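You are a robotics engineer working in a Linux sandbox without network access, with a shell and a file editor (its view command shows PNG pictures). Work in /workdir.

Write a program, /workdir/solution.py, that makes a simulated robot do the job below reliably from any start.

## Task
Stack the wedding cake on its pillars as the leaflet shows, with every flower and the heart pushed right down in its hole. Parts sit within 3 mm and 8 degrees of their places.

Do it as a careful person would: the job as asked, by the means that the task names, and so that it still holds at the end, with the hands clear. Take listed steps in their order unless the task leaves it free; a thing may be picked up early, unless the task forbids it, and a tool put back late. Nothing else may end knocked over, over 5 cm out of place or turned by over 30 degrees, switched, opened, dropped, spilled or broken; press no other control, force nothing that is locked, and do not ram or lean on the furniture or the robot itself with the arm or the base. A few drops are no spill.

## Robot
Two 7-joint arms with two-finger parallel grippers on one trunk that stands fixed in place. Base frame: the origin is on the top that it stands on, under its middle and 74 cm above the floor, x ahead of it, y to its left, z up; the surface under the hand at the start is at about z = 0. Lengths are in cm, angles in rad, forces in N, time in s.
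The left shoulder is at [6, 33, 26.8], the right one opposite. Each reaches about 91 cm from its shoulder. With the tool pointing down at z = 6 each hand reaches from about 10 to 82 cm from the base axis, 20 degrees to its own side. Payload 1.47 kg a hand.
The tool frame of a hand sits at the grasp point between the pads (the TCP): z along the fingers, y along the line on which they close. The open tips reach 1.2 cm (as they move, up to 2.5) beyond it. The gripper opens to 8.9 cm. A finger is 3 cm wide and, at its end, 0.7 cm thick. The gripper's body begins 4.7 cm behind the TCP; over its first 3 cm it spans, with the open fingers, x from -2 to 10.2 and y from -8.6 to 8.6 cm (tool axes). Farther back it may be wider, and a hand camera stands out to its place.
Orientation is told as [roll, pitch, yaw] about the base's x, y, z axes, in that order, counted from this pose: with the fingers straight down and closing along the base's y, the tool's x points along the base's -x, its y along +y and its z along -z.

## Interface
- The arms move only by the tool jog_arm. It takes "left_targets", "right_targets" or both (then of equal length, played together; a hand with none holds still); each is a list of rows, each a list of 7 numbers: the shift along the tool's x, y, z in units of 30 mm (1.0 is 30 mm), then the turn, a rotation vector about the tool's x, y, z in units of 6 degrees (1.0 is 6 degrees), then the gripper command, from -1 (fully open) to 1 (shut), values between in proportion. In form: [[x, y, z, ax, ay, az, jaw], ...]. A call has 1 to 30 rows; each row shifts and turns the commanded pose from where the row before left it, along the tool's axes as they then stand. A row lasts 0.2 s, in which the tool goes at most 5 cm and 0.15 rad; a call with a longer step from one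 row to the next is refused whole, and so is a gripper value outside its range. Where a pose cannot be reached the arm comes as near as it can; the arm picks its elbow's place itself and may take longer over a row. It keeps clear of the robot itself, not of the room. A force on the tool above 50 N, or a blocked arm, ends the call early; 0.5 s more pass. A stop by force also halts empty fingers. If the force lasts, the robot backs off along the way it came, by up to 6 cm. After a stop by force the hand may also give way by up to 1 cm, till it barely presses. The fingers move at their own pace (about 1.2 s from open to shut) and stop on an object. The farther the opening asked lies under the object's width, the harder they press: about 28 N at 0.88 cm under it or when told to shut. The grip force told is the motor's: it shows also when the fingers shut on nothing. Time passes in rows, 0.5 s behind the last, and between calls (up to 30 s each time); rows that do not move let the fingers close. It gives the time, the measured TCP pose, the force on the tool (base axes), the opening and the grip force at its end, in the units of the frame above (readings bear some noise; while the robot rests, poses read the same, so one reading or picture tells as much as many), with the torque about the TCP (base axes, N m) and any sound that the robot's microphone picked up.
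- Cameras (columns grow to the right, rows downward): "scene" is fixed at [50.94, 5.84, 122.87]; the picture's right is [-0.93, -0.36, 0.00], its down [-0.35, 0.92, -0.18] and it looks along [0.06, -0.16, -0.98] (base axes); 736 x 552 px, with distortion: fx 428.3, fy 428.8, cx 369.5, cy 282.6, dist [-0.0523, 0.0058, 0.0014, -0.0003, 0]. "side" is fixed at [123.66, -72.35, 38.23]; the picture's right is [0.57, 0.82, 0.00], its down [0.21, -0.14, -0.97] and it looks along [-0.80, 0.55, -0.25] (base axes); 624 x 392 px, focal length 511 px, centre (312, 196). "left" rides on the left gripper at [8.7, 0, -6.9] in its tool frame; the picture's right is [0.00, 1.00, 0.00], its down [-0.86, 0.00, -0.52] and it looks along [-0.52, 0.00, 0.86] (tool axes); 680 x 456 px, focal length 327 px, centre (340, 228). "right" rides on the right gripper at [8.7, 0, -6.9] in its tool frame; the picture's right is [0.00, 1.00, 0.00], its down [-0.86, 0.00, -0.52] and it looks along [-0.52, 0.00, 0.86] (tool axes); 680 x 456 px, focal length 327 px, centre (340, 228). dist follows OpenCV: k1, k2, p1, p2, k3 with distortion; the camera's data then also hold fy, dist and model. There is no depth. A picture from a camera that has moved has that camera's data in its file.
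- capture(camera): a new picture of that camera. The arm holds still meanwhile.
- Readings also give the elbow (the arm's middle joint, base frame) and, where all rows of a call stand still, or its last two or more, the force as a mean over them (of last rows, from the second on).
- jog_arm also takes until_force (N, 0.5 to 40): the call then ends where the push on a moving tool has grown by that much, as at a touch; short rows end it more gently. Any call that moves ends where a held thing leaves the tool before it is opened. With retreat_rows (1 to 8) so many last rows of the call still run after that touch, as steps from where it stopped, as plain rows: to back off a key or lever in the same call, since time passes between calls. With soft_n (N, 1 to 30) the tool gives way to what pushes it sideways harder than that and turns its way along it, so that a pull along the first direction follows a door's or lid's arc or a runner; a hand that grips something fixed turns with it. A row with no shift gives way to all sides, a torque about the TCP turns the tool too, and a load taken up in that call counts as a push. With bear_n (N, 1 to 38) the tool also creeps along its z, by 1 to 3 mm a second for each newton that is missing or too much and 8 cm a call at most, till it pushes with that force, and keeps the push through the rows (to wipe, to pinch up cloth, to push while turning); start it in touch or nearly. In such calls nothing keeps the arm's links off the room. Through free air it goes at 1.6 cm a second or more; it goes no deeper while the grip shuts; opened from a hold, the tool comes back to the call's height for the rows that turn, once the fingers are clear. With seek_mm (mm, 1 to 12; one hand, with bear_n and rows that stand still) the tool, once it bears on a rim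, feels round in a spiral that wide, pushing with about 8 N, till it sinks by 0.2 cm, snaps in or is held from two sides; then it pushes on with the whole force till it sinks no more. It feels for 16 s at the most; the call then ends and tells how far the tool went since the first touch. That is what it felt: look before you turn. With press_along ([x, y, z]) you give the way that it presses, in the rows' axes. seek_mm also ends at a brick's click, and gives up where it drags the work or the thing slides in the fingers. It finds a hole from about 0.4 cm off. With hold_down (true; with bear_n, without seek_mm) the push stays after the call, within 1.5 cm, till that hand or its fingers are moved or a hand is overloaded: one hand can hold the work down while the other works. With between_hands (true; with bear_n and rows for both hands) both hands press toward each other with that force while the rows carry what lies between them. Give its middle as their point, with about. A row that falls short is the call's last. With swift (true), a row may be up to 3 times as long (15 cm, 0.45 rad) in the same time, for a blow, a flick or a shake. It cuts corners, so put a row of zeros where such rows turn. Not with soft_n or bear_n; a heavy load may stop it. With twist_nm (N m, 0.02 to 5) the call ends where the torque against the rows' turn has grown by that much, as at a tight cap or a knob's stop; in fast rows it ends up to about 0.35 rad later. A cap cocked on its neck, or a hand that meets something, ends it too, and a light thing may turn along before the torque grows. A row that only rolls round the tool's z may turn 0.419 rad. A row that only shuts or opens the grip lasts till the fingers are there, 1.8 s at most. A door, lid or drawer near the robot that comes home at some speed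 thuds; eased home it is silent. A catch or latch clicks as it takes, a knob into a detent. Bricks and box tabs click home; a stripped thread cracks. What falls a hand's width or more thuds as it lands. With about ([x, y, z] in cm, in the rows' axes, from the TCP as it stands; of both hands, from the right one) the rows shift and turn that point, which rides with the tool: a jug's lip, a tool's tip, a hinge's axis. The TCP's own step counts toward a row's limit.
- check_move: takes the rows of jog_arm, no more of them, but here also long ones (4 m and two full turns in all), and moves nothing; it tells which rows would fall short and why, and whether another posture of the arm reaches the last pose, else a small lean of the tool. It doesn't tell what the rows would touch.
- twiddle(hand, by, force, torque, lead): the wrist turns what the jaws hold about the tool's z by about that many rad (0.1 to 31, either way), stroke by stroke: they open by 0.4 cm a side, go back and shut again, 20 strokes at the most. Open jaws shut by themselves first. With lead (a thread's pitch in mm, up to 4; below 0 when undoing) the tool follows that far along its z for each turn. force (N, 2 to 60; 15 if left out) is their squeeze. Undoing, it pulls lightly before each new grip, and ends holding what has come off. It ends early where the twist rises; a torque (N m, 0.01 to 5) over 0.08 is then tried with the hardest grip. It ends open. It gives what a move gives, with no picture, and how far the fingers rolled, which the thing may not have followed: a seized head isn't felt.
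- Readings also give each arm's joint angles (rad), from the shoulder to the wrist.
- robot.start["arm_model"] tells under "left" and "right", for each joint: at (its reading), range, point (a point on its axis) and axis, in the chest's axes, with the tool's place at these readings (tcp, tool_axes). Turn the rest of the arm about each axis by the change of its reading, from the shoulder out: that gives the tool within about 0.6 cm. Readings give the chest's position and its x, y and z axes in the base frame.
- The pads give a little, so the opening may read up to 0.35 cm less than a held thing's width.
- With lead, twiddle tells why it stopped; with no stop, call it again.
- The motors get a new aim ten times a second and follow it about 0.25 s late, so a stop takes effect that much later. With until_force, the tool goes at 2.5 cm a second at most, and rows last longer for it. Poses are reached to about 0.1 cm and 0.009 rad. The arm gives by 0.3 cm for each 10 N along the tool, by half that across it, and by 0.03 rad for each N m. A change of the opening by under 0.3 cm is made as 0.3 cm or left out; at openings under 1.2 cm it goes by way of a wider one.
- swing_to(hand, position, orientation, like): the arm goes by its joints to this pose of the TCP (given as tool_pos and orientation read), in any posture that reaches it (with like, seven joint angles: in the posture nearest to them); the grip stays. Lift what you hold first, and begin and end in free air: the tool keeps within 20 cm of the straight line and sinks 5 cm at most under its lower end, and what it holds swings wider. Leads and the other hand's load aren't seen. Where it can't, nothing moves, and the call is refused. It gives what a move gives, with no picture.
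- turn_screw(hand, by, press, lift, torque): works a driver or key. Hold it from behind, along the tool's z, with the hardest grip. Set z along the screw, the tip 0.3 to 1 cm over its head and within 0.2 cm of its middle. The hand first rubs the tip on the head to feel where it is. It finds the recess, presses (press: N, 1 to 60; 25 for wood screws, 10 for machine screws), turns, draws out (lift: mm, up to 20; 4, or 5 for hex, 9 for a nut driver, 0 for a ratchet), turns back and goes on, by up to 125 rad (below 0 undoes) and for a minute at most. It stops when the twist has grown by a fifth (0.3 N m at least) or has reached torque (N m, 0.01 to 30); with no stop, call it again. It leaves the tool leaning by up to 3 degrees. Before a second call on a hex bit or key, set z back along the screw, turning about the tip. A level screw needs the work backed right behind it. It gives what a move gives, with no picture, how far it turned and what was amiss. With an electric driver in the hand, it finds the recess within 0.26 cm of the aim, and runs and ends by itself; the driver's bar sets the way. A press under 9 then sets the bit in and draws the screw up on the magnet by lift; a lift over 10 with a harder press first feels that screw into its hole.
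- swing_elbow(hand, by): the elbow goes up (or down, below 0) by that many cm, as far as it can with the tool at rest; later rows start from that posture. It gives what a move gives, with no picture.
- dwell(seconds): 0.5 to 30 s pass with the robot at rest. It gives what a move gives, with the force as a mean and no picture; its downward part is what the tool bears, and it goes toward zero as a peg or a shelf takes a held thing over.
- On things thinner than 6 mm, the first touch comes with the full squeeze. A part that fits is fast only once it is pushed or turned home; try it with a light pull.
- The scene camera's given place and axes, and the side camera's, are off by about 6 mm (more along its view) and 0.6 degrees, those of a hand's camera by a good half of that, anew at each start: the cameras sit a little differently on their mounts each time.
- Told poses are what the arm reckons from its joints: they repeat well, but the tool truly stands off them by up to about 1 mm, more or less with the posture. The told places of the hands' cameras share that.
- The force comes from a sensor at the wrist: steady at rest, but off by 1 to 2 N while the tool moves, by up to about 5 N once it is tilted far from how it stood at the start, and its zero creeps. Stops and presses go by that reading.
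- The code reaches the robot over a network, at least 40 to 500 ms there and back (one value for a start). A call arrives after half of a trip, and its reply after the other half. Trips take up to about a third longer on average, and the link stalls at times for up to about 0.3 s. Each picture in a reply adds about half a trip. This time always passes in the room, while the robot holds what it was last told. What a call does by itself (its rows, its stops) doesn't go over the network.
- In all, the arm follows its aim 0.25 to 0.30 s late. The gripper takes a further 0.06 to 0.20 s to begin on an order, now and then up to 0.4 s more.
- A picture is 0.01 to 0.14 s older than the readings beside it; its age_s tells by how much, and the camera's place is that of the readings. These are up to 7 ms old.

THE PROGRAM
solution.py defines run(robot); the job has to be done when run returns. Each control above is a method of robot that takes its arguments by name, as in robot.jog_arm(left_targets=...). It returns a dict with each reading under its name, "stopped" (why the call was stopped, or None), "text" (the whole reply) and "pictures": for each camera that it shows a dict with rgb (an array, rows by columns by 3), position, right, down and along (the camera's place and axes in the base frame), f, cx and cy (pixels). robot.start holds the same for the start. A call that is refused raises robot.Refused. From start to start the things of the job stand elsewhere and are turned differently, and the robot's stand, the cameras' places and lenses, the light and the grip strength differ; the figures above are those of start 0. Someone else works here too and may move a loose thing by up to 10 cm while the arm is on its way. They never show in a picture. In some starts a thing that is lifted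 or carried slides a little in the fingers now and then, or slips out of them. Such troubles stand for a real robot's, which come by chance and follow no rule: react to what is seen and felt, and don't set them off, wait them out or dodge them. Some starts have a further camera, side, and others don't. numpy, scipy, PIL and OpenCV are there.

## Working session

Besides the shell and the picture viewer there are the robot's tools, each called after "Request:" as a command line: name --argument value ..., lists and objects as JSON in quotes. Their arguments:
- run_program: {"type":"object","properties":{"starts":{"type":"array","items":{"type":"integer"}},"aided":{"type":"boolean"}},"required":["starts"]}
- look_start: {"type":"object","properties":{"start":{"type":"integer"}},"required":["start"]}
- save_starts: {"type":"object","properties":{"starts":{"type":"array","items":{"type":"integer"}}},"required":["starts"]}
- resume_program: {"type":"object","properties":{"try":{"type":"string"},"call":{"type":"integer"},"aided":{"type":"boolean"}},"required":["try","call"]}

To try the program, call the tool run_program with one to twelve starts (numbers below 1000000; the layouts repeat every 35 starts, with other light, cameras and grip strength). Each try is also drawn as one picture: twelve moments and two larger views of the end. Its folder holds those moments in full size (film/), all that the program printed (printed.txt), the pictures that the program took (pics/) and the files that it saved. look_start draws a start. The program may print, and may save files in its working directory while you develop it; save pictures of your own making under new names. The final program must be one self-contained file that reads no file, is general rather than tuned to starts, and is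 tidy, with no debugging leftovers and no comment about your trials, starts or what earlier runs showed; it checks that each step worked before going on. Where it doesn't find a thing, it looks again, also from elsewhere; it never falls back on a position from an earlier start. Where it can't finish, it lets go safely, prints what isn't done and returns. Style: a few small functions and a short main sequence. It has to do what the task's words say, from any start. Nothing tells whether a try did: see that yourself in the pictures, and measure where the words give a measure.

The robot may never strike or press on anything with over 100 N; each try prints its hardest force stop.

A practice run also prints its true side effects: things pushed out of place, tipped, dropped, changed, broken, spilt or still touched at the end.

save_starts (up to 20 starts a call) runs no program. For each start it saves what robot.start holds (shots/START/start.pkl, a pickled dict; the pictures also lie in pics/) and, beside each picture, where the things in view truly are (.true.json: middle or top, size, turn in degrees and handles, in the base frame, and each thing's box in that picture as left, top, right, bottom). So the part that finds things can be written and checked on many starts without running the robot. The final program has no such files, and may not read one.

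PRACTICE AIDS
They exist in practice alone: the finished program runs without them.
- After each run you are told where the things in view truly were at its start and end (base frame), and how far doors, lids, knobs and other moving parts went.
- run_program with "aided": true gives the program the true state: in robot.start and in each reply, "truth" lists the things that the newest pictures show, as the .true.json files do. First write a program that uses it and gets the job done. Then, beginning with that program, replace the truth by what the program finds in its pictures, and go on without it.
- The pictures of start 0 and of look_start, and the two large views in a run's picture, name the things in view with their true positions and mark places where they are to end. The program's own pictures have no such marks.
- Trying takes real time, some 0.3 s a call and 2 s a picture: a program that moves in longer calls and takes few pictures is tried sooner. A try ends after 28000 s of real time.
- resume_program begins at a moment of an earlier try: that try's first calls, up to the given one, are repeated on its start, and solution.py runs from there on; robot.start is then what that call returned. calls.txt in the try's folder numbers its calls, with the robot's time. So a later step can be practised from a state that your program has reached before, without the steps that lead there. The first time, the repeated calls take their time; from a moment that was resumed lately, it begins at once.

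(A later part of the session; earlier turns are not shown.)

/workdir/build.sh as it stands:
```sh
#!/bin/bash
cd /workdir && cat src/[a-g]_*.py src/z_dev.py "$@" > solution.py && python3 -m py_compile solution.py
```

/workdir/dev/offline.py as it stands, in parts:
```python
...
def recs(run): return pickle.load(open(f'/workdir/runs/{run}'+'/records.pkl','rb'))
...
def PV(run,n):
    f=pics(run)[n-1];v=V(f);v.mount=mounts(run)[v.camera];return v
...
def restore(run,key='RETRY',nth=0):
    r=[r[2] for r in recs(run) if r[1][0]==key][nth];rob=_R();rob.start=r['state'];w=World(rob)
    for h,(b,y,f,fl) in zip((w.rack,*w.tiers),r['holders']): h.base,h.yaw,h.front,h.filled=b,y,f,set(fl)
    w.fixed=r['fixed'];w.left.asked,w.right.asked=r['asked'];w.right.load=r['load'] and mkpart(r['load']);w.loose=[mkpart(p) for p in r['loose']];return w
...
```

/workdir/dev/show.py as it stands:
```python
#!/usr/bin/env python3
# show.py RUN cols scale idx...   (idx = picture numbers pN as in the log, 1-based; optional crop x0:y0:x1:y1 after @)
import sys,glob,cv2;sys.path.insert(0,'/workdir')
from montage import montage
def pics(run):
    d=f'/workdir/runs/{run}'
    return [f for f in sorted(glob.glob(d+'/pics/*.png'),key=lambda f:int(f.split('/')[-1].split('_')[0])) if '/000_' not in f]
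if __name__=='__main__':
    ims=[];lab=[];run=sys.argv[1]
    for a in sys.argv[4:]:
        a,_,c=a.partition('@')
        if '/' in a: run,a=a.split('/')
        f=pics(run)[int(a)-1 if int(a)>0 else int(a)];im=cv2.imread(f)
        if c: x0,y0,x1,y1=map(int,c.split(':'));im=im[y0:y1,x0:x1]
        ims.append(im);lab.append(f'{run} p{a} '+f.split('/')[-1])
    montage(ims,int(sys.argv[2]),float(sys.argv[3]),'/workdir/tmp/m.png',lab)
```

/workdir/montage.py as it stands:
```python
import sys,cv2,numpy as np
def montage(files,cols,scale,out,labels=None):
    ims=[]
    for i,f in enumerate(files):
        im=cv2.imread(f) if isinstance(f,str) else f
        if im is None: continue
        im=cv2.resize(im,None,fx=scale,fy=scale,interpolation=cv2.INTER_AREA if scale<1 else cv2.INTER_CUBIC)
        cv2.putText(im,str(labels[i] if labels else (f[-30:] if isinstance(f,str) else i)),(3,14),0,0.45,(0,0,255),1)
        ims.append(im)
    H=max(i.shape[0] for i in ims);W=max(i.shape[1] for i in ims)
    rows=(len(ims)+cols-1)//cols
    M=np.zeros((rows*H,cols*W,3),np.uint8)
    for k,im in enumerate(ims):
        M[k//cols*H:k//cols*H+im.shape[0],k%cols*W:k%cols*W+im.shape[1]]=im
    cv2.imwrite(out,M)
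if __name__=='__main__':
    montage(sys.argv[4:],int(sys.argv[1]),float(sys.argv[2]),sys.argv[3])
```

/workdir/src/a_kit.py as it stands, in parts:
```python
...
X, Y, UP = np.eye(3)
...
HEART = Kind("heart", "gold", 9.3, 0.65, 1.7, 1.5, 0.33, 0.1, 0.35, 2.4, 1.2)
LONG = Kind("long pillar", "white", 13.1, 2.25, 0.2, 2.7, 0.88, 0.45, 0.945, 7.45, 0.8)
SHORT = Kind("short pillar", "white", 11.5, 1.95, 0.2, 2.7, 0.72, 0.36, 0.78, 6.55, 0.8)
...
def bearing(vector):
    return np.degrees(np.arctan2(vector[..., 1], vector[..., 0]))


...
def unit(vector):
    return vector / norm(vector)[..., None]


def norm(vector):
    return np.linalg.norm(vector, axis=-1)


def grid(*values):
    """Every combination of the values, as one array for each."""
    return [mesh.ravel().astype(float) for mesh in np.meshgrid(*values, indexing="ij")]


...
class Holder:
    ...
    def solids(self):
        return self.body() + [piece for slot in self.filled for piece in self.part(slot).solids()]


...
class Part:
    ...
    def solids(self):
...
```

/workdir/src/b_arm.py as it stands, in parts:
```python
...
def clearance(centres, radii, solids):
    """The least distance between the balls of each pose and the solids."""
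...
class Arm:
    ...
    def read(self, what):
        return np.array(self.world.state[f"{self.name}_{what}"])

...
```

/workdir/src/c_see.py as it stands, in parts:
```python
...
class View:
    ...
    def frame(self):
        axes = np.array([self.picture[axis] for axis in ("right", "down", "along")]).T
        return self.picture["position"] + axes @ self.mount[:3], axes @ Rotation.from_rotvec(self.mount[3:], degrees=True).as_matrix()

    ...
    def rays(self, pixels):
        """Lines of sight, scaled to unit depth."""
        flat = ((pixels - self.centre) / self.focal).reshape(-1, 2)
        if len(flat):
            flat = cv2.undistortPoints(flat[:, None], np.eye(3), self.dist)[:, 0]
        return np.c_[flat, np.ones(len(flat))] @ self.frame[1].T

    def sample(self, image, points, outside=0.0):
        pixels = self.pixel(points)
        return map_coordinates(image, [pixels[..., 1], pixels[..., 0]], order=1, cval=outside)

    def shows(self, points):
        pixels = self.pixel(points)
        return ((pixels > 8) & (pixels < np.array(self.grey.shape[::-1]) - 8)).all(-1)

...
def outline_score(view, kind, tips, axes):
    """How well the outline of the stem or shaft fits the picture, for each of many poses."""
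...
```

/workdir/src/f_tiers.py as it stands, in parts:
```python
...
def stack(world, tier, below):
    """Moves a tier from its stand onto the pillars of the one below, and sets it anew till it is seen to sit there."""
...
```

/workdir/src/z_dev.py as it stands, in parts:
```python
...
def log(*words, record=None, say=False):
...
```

Request:
run_program --starts '[12,13,14,19]' --aided true

```text
start 12: the program ran to its end; ended at 148 s after 81 calls; force stops 0; side effects: none; picture: runs/022_start12/film.png
truly, at the start (base frame, cm): bottom cake tier middle [44.9, -9.1, 4.4], turned 139.0 degrees; large sugar rose middle [69.4, -36.6, 3.6], turned 135.0 degrees; large sugar rose middle [65.2, -32.4, 3.6], turned 135.0 degrees; large sugar rose middle [61.0, -28.1, 3.6], turned 135.0 degrees; long cake pillar middle [65.5, -40.6, 7.4], turned 135.0 degrees; long cake pillar middle [61.2, -36.3, 7.4], turned 135.0 degrees; long cake pillar middle [57.0, -32.1, 7.4], turned 135.0 degrees; middle cake tier middle [22.0, 6.6, 7.0], turned 140.0 degrees; small sugar rose middle [73.4, -32.7, 3.4], turned 135.0 degrees; small sugar rose middle [69.2, -28.4, 3.4], turned 135.0 degrees; small sugar rose middle [64.9, -24.2, 3.4], turned 135.0 degrees; short cake pillar middle [60.7, -19.9, 6.6], turned 135.0 degrees; short cake pillar middle [56.7, -23.9, 6.6], turned 135.0 degrees; short cake pillar middle [52.7, -27.9, 6.6], turned 135.0 degrees; top cake tier middle [22.5, 26.9, 6.7], turned 140.0 degrees; yellow sugar daisy middle [77.4, -28.7, 3.2], turned 135.0 degrees
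truly, at the end (base frame, cm): bottom cake tier middle [44.9, -9.1, 4.4], turned 139.0 degrees; large sugar rose middle [69.4, -36.6, 3.6], turned 135.0 degrees; large sugar rose middle [65.2, -32.4, 3.6], turned 135.0 degrees; large sugar rose middle [61.0, -28.1, 3.6], turned 135.0 degrees; long cake pillar middle [65.5, -40.6, 7.4], turned 135.0 degrees; long cake pillar middle [61.2, -36.3, 7.4], turned 135.0 degrees; long cake pillar middle [35.5, -26.8, 1.0], turned -165.0 degrees; middle cake tier middle [22.0, 6.6, 7.0], turned 140.0 degrees; small sugar rose middle [73.4, -32.7, 3.4], turned 135.0 degrees; small sugar rose middle [69.2, -28.4, 3.4], turned 135.0 degrees; small sugar rose middle [64.9, -24.2, 3.4], turned 135.0 degrees; short cake pillar middle [60.7, -19.9, 6.6], turned 135.0 degrees; short cake pillar middle [56.7, -23.9, 6.6], turned 135.0 degrees; short cake pillar middle [41.4, -28.2, 0.9], turned -35.0 degrees; top cake tier middle [22.5, 26.9, 6.7], turned 140.0 degrees; yellow sugar daisy middle [77.4, -28.7, 3.2], turned 135.0 degrees
{'stopped': 'None', 'text': 'every row is in reac', 'every row is in reach': '', 'truth': "[{'name': 'bottom ca", 'pictures': '{}'}
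[35|p13|66s|4m] dropped long pillar [ 43.3 -33.9   0. ]
[46|p14|86s|6m] dropped short pillar [ 48.6 -34.4   0. ]
[58|p15|108s|7m] dropped heart [ 46.  -35.8   0. ]

start 13: the program ran to its end; ended at 136 s after 80 calls; force stops 0; side effects: none; picture: runs/022_start13/film.png
truly, at the start (base frame, cm): bottom cake tier middle [47.8, -5.7, 4.4], turned 131.0 degrees; large sugar rose middle [69.4, -36.6, 3.6], turned 135.0 degrees; large sugar rose middle [65.2, -32.4, 3.6], turned 135.0 degrees; large sugar rose middle [61.0, -28.1, 3.6], turned 135.0 degrees; long cake pillar middle [65.5, -40.6, 7.4], turned 135.0 degrees; long cake pillar middle [61.2, -36.3, 7.4], turned 135.0 degrees; long cake pillar middle [57.0, -32.1, 7.4], turned 135.0 degrees; middle cake tier middle [23.3, 7.3, 7.0], turned 134.0 degrees; small sugar rose middle [73.4, -32.7, 3.4], turned 135.0 degrees; small sugar rose middle [69.2, -28.4, 3.4], turned 135.0 degrees; small sugar rose middle [64.9, -24.2, 3.4], turned 135.0 degrees; short cake pillar middle [60.7, -19.9, 6.6], turned 135.0 degrees; short cake pillar middle [56.7, -23.9, 6.6], turned 135.0 degrees; short cake pillar middle [52.7, -27.9, 6.6], turned 135.0 degrees; top cake tier middle [26.1, 27.4, 6.7], turned 134.0 degrees; yellow sugar daisy middle [77.4, -28.7, 3.2], turned 135.0 degrees
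truly, at the end (base frame, cm): bottom cake tier middle [47.8, -5.7, 4.4], turned 131.0 degrees; large sugar rose middle [69.4, -36.6, 3.6], turned 135.0 degrees; large sugar rose middle [65.2, -32.4, 3.6], turned 135.0 degrees; large sugar rose middle [61.0, -28.1, 3.6], turned 135.0 degrees; long cake pillar middle [65.5, -40.6, 7.4], turned 135.0 degrees; long cake pillar middle [61.2, -36.3, 7.4], turned 135.0 degrees; long cake pillar middle [42.1, -28.3, 1.0], turned 79.0 degrees; middle cake tier middle [23.3, 7.3, 7.0], turned 134.0 degrees; small sugar rose middle [73.4, -32.7, 3.4], turned 135.0 degrees; small sugar rose middle [69.2, -28.4, 3.4], turned 135.0 degrees; small sugar rose middle [64.9, -24.2, 3.4], turned 135.0 degrees; short cake pillar middle [60.7, -19.9, 6.6], turned 135.0 degrees; short cake pillar middle [56.7, -23.9, 6.6], turned 135.0 degrees; short cake pillar middle [39.7, -29.9, 0.8], turned 75.0 degrees; top cake tier middle [26.1, 27.4, 6.7], turned 134.0 degrees; yellow sugar daisy middle [77.4, -28.7, 3.2], turned 135.0 degrees
{'stopped': 'None', 'text': 'every row is in reac', 'every row is in reach': '', 'truth': "[{'name': 'bottom ca", 'pictures': '{}'}
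[36|p13|61s|4m] dropped long pillar [ 45.7 -34.4   0. ]
[46|p14|79s|5m] dropped short pillar [ 42.9 -36.2   0. ]
[57|p15|102s|7m] dropped heart [ 44.9 -33.6   0. ]

start 14: the program ran to its end; ended at 140 s after 85 calls; force stops 0; side effects: none; picture: runs/022_start14/film.png
truly, at the start (base frame, cm): bottom cake tier middle [45.1, -8.4, 4.4], turned 128.0 degrees; large sugar rose middle [69.4, -36.6, 3.6], turned 135.0 degrees; large sugar rose middle [65.2, -32.4, 3.6], turned 135.0 degrees; large sugar rose middle [61.0, -28.1, 3.6], turned 135.0 degrees; long cake pillar middle [65.5, -40.6, 7.4], turned 135.0 degrees; long cake pillar middle [61.2, -36.3, 7.4], turned 135.0 degrees; long cake pillar middle [57.0, -32.1, 7.4], turned 135.0 degrees; middle cake tier middle [22.4, 7.6, 7.0], turned 138.0 degrees; small sugar rose middle [73.4, -32.7, 3.4], turned 135.0 degrees; small sugar rose middle [69.2, -28.4, 3.4], turned 135.0 degrees; small sugar rose middle [64.9, -24.2, 3.4], turned 135.0 degrees; short cake pillar middle [60.7, -19.9, 6.6], turned 135.0 degrees; short cake pillar middle [56.7, -23.9, 6.6], turned 135.0 degrees; short cake pillar middle [52.7, -27.9, 6.6], turned 135.0 degrees; top cake tier middle [23.9, 27.9, 6.7], turned 138.0 degrees; yellow sugar daisy middle [77.4, -28.7, 3.2], turned 135.0 degrees
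truly, at the end (base frame, cm): bottom cake tier middle [45.1, -8.4, 4.4], turned 128.0 degrees; large sugar rose middle [69.4, -36.6, 3.6], turned 135.0 degrees; large sugar rose middle [65.2, -32.4, 3.6], turned 135.0 degrees; large sugar rose middle [61.0, -28.1, 3.6], turned 135.0 degrees; long cake pillar middle [65.5, -40.6, 7.4], turned 135.0 degrees; long cake pillar middle [61.2, -36.3, 7.4], turned 135.0 degrees; long cake pillar middle [37.5, -35.3, 1.1], turned 20.0 degrees; middle cake tier middle [22.4, 7.6, 7.0], turned 138.0 degrees; small sugar rose middle [73.4, -32.7, 3.4], turned 135.0 degrees; small sugar rose middle [69.2, -28.4, 3.4], turned 135.0 degrees; small sugar rose middle [64.9, -24.2, 3.4], turned 135.0 degrees; short cake pillar middle [60.7, -19.9, 6.6], turned 135.0 degrees; short cake pillar middle [56.7, -23.9, 6.6], turned 135.0 degrees; short cake pillar middle [33.7, -30.7, 0.8], turned -13.0 degrees; top cake tier middle [23.9, 27.9, 6.7], turned 138.0 degrees; yellow sugar daisy middle [77.4, -28.7, 3.2], turned 135.0 degrees
{'stopped': 'None', 'text': 'every row is in reac', 'every row is in reach': '', 'truth': "[{'name': 'bottom ca", 'pictures': '{}'}
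[35|p13|59s|4m] dropped long pillar [ 33.3 -25.8   0. ]
[44|p14|76s|5m] dropped short pillar [ 34.5 -24.7   0. ]
[53|p15|90s|6m] CREEP [ 56. -20.  23.]
[59|p15|106s|7m] dropped heart [ 32.5 -25.3   0. ]

start 19: the program ran to its end; ended at 69 s after 42 calls; force stops 0; side effects: none; picture: runs/022_start19/film.png
truly, at the start (base frame, cm): bottom cake tier middle [49.9, -5.1, 4.4], turned 136.0 degrees; large sugar rose middle [69.4, -36.6, 3.6], turned 135.0 degrees; large sugar rose middle [65.2, -32.4, 3.6], turned 135.0 degrees; large sugar rose middle [61.0, -28.1, 3.6], turned 135.0 degrees; long cake pillar middle [65.5, -40.6, 7.4], turned 135.0 degrees; long cake pillar middle [61.2, -36.3, 7.4], turned 135.0 degrees; long cake pillar middle [57.0, -32.1, 7.4], turned 135.0 degrees; middle cake tier middle [23.3, 8.3, 7.0], turned 138.0 degrees; small sugar rose middle [73.4, -32.7, 3.4], turned 135.0 degrees; small sugar rose middle [69.2, -28.4, 3.4], turned 135.0 degrees; small sugar rose middle [64.9, -24.2, 3.4], turned 135.0 degrees; short cake pillar middle [60.7, -19.9, 6.6], turned 135.0 degrees; short cake pillar middle [56.7, -23.9, 6.6], turned 135.0 degrees; short cake pillar middle [52.7, -27.9, 6.6], turned 135.0 degrees; top cake tier middle [24.6, 28.6, 6.7], turned 138.0 degrees; yellow sugar daisy middle [77.4, -28.7, 3.2], turned 135.0 degrees
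truly, at the end (base frame, cm): bottom cake tier middle [49.9, -5.1, 4.4], turned 136.0 degrees; large sugar rose middle [69.4, -36.6, 3.6], turned 135.0 degrees; large sugar rose middle [65.2, -32.4, 3.6], turned 135.0 degrees; large sugar rose middle [61.0, -28.1, 3.6], turned 135.0 degrees; long cake pillar middle [65.5, -40.6, 7.4], turned 135.0 degrees; long cake pillar middle [61.2, -36.3, 7.4], turned 135.0 degrees; long cake pillar middle [49.3, -35.7, 2.7], turned 121.0 degrees; middle cake tier middle [23.3, 8.3, 7.0], turned 138.0 degrees; small sugar rose middle [73.4, -32.7, 3.4], turned 135.0 degrees; small sugar rose middle [69.2, -28.4, 3.4], turned 135.0 degrees; small sugar rose middle [64.9, -24.2, 3.4], turned 135.0 degrees; short cake pillar middle [60.7, -19.9, 6.6], turned 135.0 degrees; short cake pillar middle [56.7, -23.9, 6.6], turned 135.0 degrees; short cake pillar middle [52.7, -27.5, 6.6], turned 137.0 degrees; top cake tier middle [24.6, 28.6, 6.7], turned 138.0 degrees; yellow sugar daisy middle [77.4, -28.7, 3.2], turned 135.0 degrees
{'stopped': 'None', 'text': 'every row is in reac', 'every row is in reach': '', 'truth': "[{'name': 'bottom ca", 'pictures': '{}'}
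[35|p13|61s|4m] dropped long pillar [ 50.6 -36.1   0. ]
CRASH  Trouble(f"the hand met something above a {kind.name}")
<run_path>.Trouble: the hand met something above a short pillar
```

```bash
cd /workdir && ./build.sh && python3 dev/show.py 022_start12 3 0.62 18 19 22 022_start13/18 19 22 022_start14/18 19 22
```

```text
(no output)
```

View /workdir/tmp/m.png

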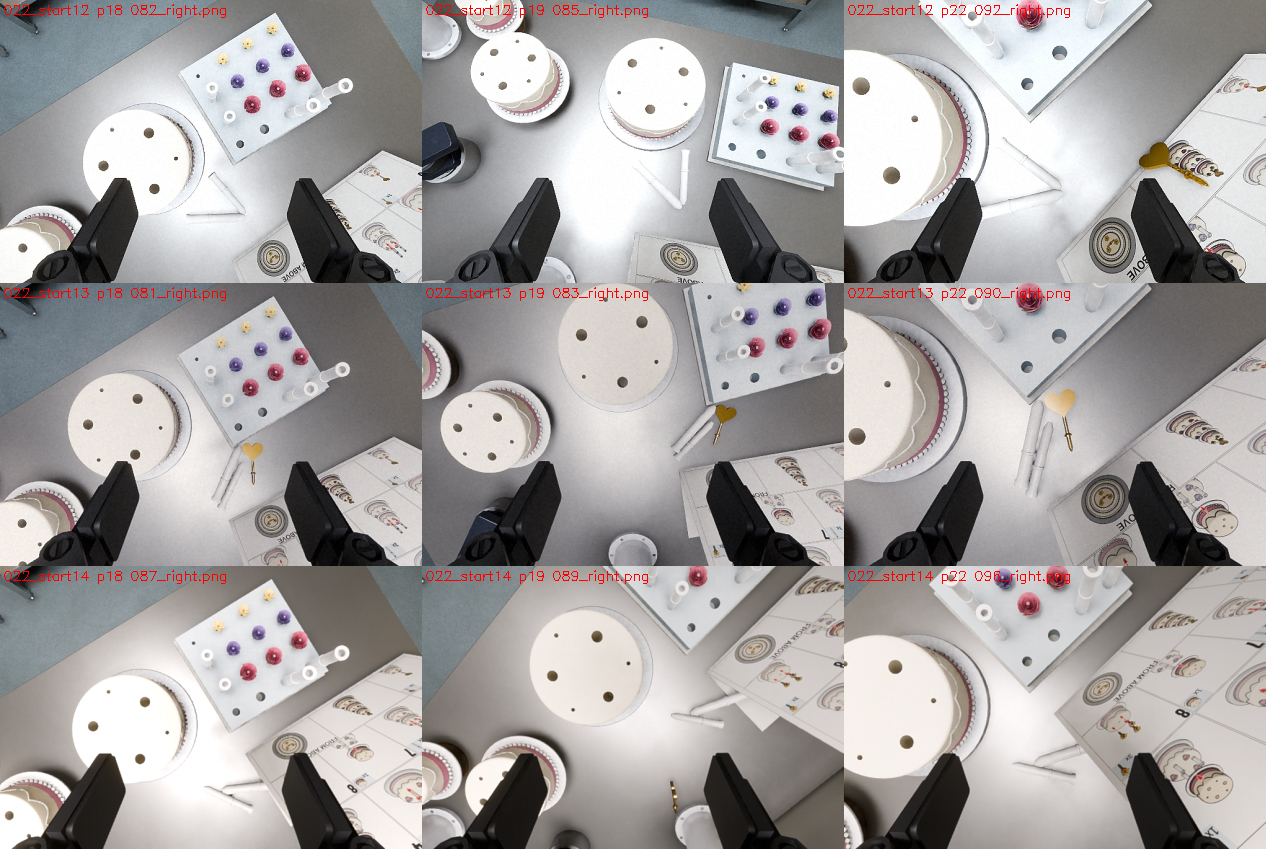

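```bash
cd /workdir && python3 -c "import cv2;print(cv2.__version__, cv2.createLineSegmentDetector())" && cat > tmp/rod.py <<'EOF'
exec(open('/workdir/dev/offline.py').read())
def rod_score(kind,views,tips,axes):
    S=np.array([outline_score(v,kind,tips,axes)*v.shows(np.stack([tips,tips-kind.length*axes])).all(0) for v in views])
    return np.sort(S,0)[-2:].min(0) if len(views)<3 else np.sort(S,0)[-3:-1].mean(0)
def rod_on_table(kind,views,solids):
    poses=[]
    for view in views:
        lines=cv2.createLineSegmentDetector(quant=1.0).detect(np.uint8(view.grey))[0]
        ends=view.rays(lines.reshape(-1,2));o=view.frame[0]
        ends=(o+ends*((kind.shank-o[2])/ends[:,2:])).reshape(-1,2,3)
        L=norm(ends[:,1]-ends[:,0])
        ends=ends[(L>2.5)&(L<kind.length+1)&(clearance(ends,0,solids)>0.5)&(norm(ends[:,0])<95)]
        for a,b in ends:
            way,side,along=grid((-1,1),(-1,0,1),np.arange(0,kind.length,0.4))
            axes=np.outer(way,unit(b-a))
            poses.append(np.c_[(a+b)/2+axes*along[:,None]+np.cross(axes,UP)*(side*kind.shank)[:,None],axes])
    poses=np.concatenate(poses);s=rod_score(kind,views,poses[:,:3],poses[:,3:])
    return poses,s
for run in ('022_start12','022_start13','022_start14'):
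    w=restore(run,'end')
    T=[r[2] for r in recs(run) if r[1][0]=='truth']
    for ns in ((16,17,18,19,20),(21,22,23)):
      views=[PV(run,n) for n in ns]
      for kind in (LONG,SHORT,HEART):
        t=time.time();poses,s=rod_on_table(kind,views,w.solids()[1:]);out=[]
        for _ in range(4):
            b=s.argmax();mid=poses[b,:3]-poses[b,3:]*kind.length/2
            out.append((round(s[b],2),mid[:2].round(1).tolist(),round(bearing(poses[b,3:]))));s[norm(poses[:,:3]-poses[:,3:]*kind.length/2-mid)<4]=0
        print(run[-2:],ns[0],kind.name[:5],len(s),round(time.time()-t,1),out)
    print([(t['name'][:5],np.round(t['centre'],1).tolist(),t['yaw']) for t in T[-5] if 'pillar' in t['name'] and t['centre'][2]<3])
EOF
python3 tmp/rod.py
```

```text
4.12.0 < cv2.LineSegmentDetector 0x7f8fb5258c10>
12 16 long  74646 5.5 [(0.62, [27.6, 3.7], 74), (0.61, [30.3, 8.3], -96), (0.6, [76.4, -34.2], -135), (0.58, [72.6, -38.3], 44)]
12 16 short 63858 4.5 [(0.64, [30.2, 6.5], -104), (0.62, [26.4, 4.4], 57), (0.6, [27.5, 13.6], -57), (0.58, [30.8, 2.4], 94)]
12 16 heart 50976 3.4 [(0.68, [31.2, 5.3], -117), (0.62, [28.8, 1.0], 69), (0.62, [29.4, 9.0], -69), (0.61, [27.0, 5.0], 57)]
12 21 long  30096 1.2 [(0.51, [42.4, -26.8], 55), (0.51, [41.3, -42.9], -54), (0.49, [52.8, -32.4], 135), (0.48, [60.5, -40.4], -46)]
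12 21 short 25752 1.0 [(0.54, [43.2, -26.0], 54), (0.52, [41.9, -43.6], -54), (0.5, [61.0, -41.1], -46), (0.49, [51.8, -31.9], 134)]
12 21 heart 19728 0.7 [(0.59, [49.9, -20.9], 35), (0.56, [53.9, -18.1], -145), (0.54, [61.8, -42.4], -45), (0.52, [57.9, -38.4], -45)]
[('long ', [35.5, -26.8, 1.0], -165.0), ('short', [41.4, -28.2, 0.9], -35.0)]
13 16 long  66528 4.6 [(0.64, [30.2, 9.9], -82), (0.61, [27.6, 3.1], 53), (0.61, [30.7, 5.8], 89), (0.59, [29.2, 13.9], -59)]
13 16 short 58638 3.9 [(0.65, [31.5, 9.7], -85), (0.64, [31.6, 5.4], 89), (0.63, [27.4, 22.5], 27), (0.61, [29.0, 2.2], 52)]
13 16 heart 48672 3.2 [(0.77, [45.6, -33.3], -163), (0.74, [27.3, 22.2], 27), (0.72, [31.7, 24.4], -153), (0.7, [32.1, 6.1], -112)]
13 21 long  33066 1.3 [(0.61, [44.4, -28.7], -10), (0.57, [39.0, -29.3], -13), (0.52, [44.0, -34.6], 10), (0.51, [47.7, -32.8], -11)]
13 21 short 28710 1.0 [(0.58, [44.9, -32.5], -12), (0.57, [43.5, -28.3], -10), (0.54, [39.7, -30.1], -13), (0.53, [49.2, -32.0], -165)]
13 21 heart 21600 0.8 [(0.86, [45.5, -33.4], -165), (0.75, [41.6, -34.3], 12), (0.58, [48.6, -29.2], -118), (0.56, [50.0, -35.3], 147)]
[('long ', [42.1, -28.3, 1.0], 79.0), ('short', [39.7, -29.9, 0.8], 75.0)]
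14 16 long  54054 3.6 [(0.64, [29.3, 10.0], -77), (0.62, [28.1, 2.3], 59), (0.56, [26.8, 13.4], -59), (0.55, [26.2, 6.3], -109)]
14 16 short 47502 3.1 [(0.66, [29.5, 3.5], 73), (0.63, [30.5, 8.6], -97), (0.61, [25.5, 9.7], -92), (0.6, [27.1, 13.6], -57)]
14 16 heart 38880 2.7 [(0.75, [31.2, 6.8], -110), (0.69, [29.8, 3.0], 70), (0.66, [25.6, 5.5], 64), (0.65, [30.1, 10.8], -75)]
14 21 long  15246 0.7 [(0.55, [60.8, -40.3], -43), (0.49, [37.1, -34.5], 107), (0.43, [52.7, -32.4], 136), (0.41, [36.5, -38.5], 107)]
14 21 short 13224 0.5 [(0.53, [61.4, -41.2], -45), (0.5, [36.5, -33.5], 107), (0.41, [34.1, -29.8], -100), (0.4, [33.7, -36.3], 79)]
14 21 heart 10944 0.4 [(0.62, [34.1, -31.7], -101), (0.55, [33.3, -35.7], 79), (0.52, [34.9, -27.5], -100), (0.5, [61.6, -42.2], -46)]
[('long ', [37.5, -35.3, 1.1], 20.0), ('short', [33.7, -30.7, 0.8], -13.0)]
```

```bash
cd /workdir && cat > tmp/rod.py <<'EOF'
exec(open('/workdir/dev/offline.py').read())
def in_plain_sight(view,points,solids):
    sight=unit(view.frame[0]-points)
    return view.shows(points)&(view.sample(view.grey,points)>45)&(clearance(points[:,None]+sight[:,None]*np.arange(0,40,1.5)[:,None],0,solids)>0.3)
def rod_score(view,kind,tips,axes):
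    up=np.linspace(0.2,kind.length-(3.8 if kind is HEART else 0.6),16)
    radii=np.interp(up,[0,2.2*kind.shank],[kind.tip,kind.shank])
    side=unit(np.cross(axes,tips-view.frame[0]))[:,None];middles=tips[:,None]-up[:,None]*axes[:,None]
    g=np.log(view.grey+10);blur=1.3*norm(tips[0]-view.frame[0])/view.focal[0]
    steps=[view.sample(g,middles+s*side*(radii-blur)[:,None])-view.sample(g,middles+s*side*(radii+blur)[:,None]) for s in(-1,1)]
    return np.prod([np.abs((np.sign(x)*np.sqrt(np.abs(x).clip(0,.2))).mean(1)) for x in steps],0)**.5
def rod_on_table(kind,views,solids):
    poses=[];seen=[]
    for view in views:
        lines=cv2.createLineSegmentDetector(quant=1.0).detect(np.uint8(view.grey))[0]
        ends=view.rays(lines.reshape(-1,2));o=view.frame[0]
        ends=(o+ends*((kind.shank-o[2])/ends[:,2:])).reshape(-1,2,3)
        L=norm(ends[:,1]-ends[:,0])
        ends=ends[(L>2.5)&(L<kind.length+1)&(norm(ends[:,0])<95)]
        vis=np.array([in_plain_sight(v,ends.mean(1),solids) for v in views]).T
        for (a,b),s in zip(ends,vis):
            if s.sum()<2 or not s[views.index(view)]: continue
            way,side,along=grid((-1,1),(-1,-.8,0,.8,1),np.arange(0,kind.length,0.3))
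            axes=np.outer(way,unit(b-a))
            poses.append(np.c_[(a+b)/2+axes*along[:,None]+np.cross(axes,UP)*(side*kind.shank)[:,None],axes]);seen+=[s]*len(way)
    poses=np.concatenate(poses);S=np.array([rod_score(v,kind,poses[:,:3],poses[:,3:]) for v in views]).T
    return poses,np.nanmedian(np.where(seen,S,np.nan),1)*.5+.5*np.nanmin(np.where(seen,S,np.nan),1)
for run in ('022_start12','022_start13','022_start14'):
    w=restore(run,'end')
    T=[r[2] for r in recs(run) if r[1][0]=='truth']
    for ns in ((16,17,18,19,20),(21,22,23)):
      views=[PV(run,n) for n in ns]
      for kind in (LONG,SHORT,HEART):
        t=time.time();poses,s=rod_on_table(kind,views,w.solids()[1:]);out=[]
        for _ in range(4):
            b=s.argmax();mid=poses[b,:3]-poses[b,3:]*kind.length/2
            out.append((round(s[b],2),mid[:2].round(1).tolist(),round(bearing(poses[b,3:]))));s[norm(poses[:,:3]-poses[:,3:]*kind.length/2-mid)<4]=0
        print(run[-2:],ns[0],kind.name[:5],len(s),round(time.time()-t,1),out)
    print([(t['name'][:5],np.round(t['centre'],1).tolist(),t['yaw']) for t in T[-5] if 'pillar' in t['name'] and t['centre'][2]<3])
EOF
python3 tmp/rod.py
```

```text
12 16 long  58520 2.0 [(0.28, [72.1, -18.4], 134), (0.23, [42.2, -27.3], -125), (0.23, [35.3, -27.0], -75), (0.22, [69.1, -15.4], 134)]
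12 16 short 48360 1.6 [(0.25, [53.8, -54.7], -43), (0.25, [41.0, -28.3], -125), (0.24, [29.2, 25.7], 76), (0.23, [35.9, -28.2], -75)]
12 16 heart 34880 1.2 [(0.42, [28.0, 23.0], 76), (0.41, [31.3, 5.3], -115), (0.41, [29.0, 27.0], -104), (0.4, [29.5, 1.4], 65)]
12 21 long  21120 0.4 [(0.25, [35.2, -26.2], -74), (0.25, [41.6, -28.0], -126), (0.24, [60.1, -40.5], 135), (0.23, [57.2, -37.5], 135)]
12 21 short 17550 0.4 [(0.3, [59.4, -39.6], 135), (0.3, [56.0, -36.2], 134), (0.29, [53.0, -33.1], 135), (0.28, [62.3, -42.6], 135)]
12 21 heart 12160 0.3 [(0.33, [59.5, -40.1], -45), (0.33, [63.2, -43.8], 135), (0.32, [56.6, -37.1], -45), (0.31, [53.6, -34.2], -45)]
[('long ', [35.5, -26.8, 1.0], -165.0), ('short', [41.4, -28.2, 0.9], -35.0)]
13 16 long  47520 1.5 [(0.31, [71.7, -17.7], -45), (0.3, [40.9, -28.2], -11), (0.24, [36.8, -29.1], 169), (0.23, [68.5, -14.4], 135)]
13 16 short 39390 1.3 [(0.35, [41.6, -28.3], -11), (0.29, [32.8, 26.6], -105), (0.29, [30.3, 22.6], 45), (0.28, [37.6, -29.6], -13)]
13 16 heart 30720 1.0 [(0.45, [32.0, 25.4], -130), (0.44, [29.3, 22.3], 45), (0.4, [38.1, -28.7], -13), (0.4, [32.6, 7.5], -97)]
13 21 long  27280 0.5 [(0.27, [44.2, -28.4], 170), (0.25, [40.4, -29.6], -11), (0.22, [57.9, -37.9], 134), (0.22, [61.8, -41.8], -44)]
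13 21 short 21450 0.5 [(0.32, [40.0, -30.0], -12), (0.29, [60.0, -39.8], -45), (0.28, [54.9, -34.6], 135), (0.26, [63.0, -42.8], -45)]
13 21 heart 16640 0.4 [(0.4, [45.5, -33.4], -168), (0.37, [25.4, -1.3], 172), (0.34, [41.4, -34.3], 12), (0.33, [21.2, -0.7], -8)]
[('long ', [42.1, -28.3, 1.0], 79.0), ('short', [39.7, -29.9, 0.8], 75.0)]
14 16 long  32120 1.1 [(0.27, [30.0, 25.3], 68), (0.25, [37.2, -35.7], 109), (0.24, [31.8, 8.2], 87), (0.21, [28.4, 21.4], 68)]
14 16 short 26910 0.8 [(0.32, [36.9, -34.9], -72), (0.31, [30.2, 26.1], 68), (0.28, [31.7, 7.2], 87), (0.27, [27.8, 22.7], 43)]
14 16 heart 22400 0.7 [(0.44, [29.9, 26.3], -119), (0.44, [27.1, 22.7], 43), (0.44, [31.3, 6.2], -110), (0.43, [34.3, -30.5], 80)]
14 21 long  15400 0.3 [(0.22, [61.5, -41.3], -45), (0.2, [24.7, -3.7], -34), (0.2, [33.9, -31.8], 81), (0.19, [37.0, -34.7], -72)]
14 21 short 12090 0.3 [(0.26, [60.3, -40.3], 134), (0.26, [33.9, -30.3], 80), (0.26, [56.4, -36.5], 135), (0.26, [53.2, -33.2], 136)]
14 21 heart 8000 0.2 [(0.37, [38.3, -35.9], 108), (0.36, [33.4, -35.4], 79), (0.36, [22.1, -1.2], -14), (0.35, [34.2, -31.5], -101)]
[('long ', [37.5, -35.3, 1.1], 20.0), ('short', [33.7, -30.7, 0.8], -13.0)]
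```

```bash
cd /workdir && ./build.sh && (python3 dev/mock.py 1 > tmp/ma.txt 2>&1 & python3 dev/mock_strays.py real > tmp/mb.txt 2>&1 & sleep 100; kill %2 2>/dev/null; cut -c1-200 tmp/ma.txt tmp/mb.txt | head); python3 -c "
import random;random.seed(5);print([l+35*random.randrange(30,28000) for l in (1,7,8,11,24,29,32,27)])"
```

```text
1 sim 611 cpu 26 least 6.8 [] []
48s survey [(65.05, -28.28, 135), (44.5, -8.7, 7.0), (21.4, 9.2, 13.0), (24.4, 29.3, 13.0)] set()
54s before pick large rose seen True cost 0.0 axis [0. 0. 1.] z [ 0.  0. -1.]
58s   gripped 3.4 0 [0 0 0]
68s sight large rose tip [0. 0. 0.] head [0. 0. 0.] [array([0., 0.]), array([0., 0.])] gap 3.4
72s   push 3 depth 2.9 of 2.4 False [0 0 0] 3.4
75s   after True
79s before pick large rose seen True cost 0.0 axis [0. 0. 1.] z [ 0.  0. -1.]
83s   gripped 3.4 0 [0 0 0]
91s sight large rose tip [0. 0. 0.] head [0. 0. 0.] [array([0., 0.]), array([0., 0.])] gap 3.4
[715436, 294007, 851768, 412241, 913034, 792919, 966172, 849617]
```

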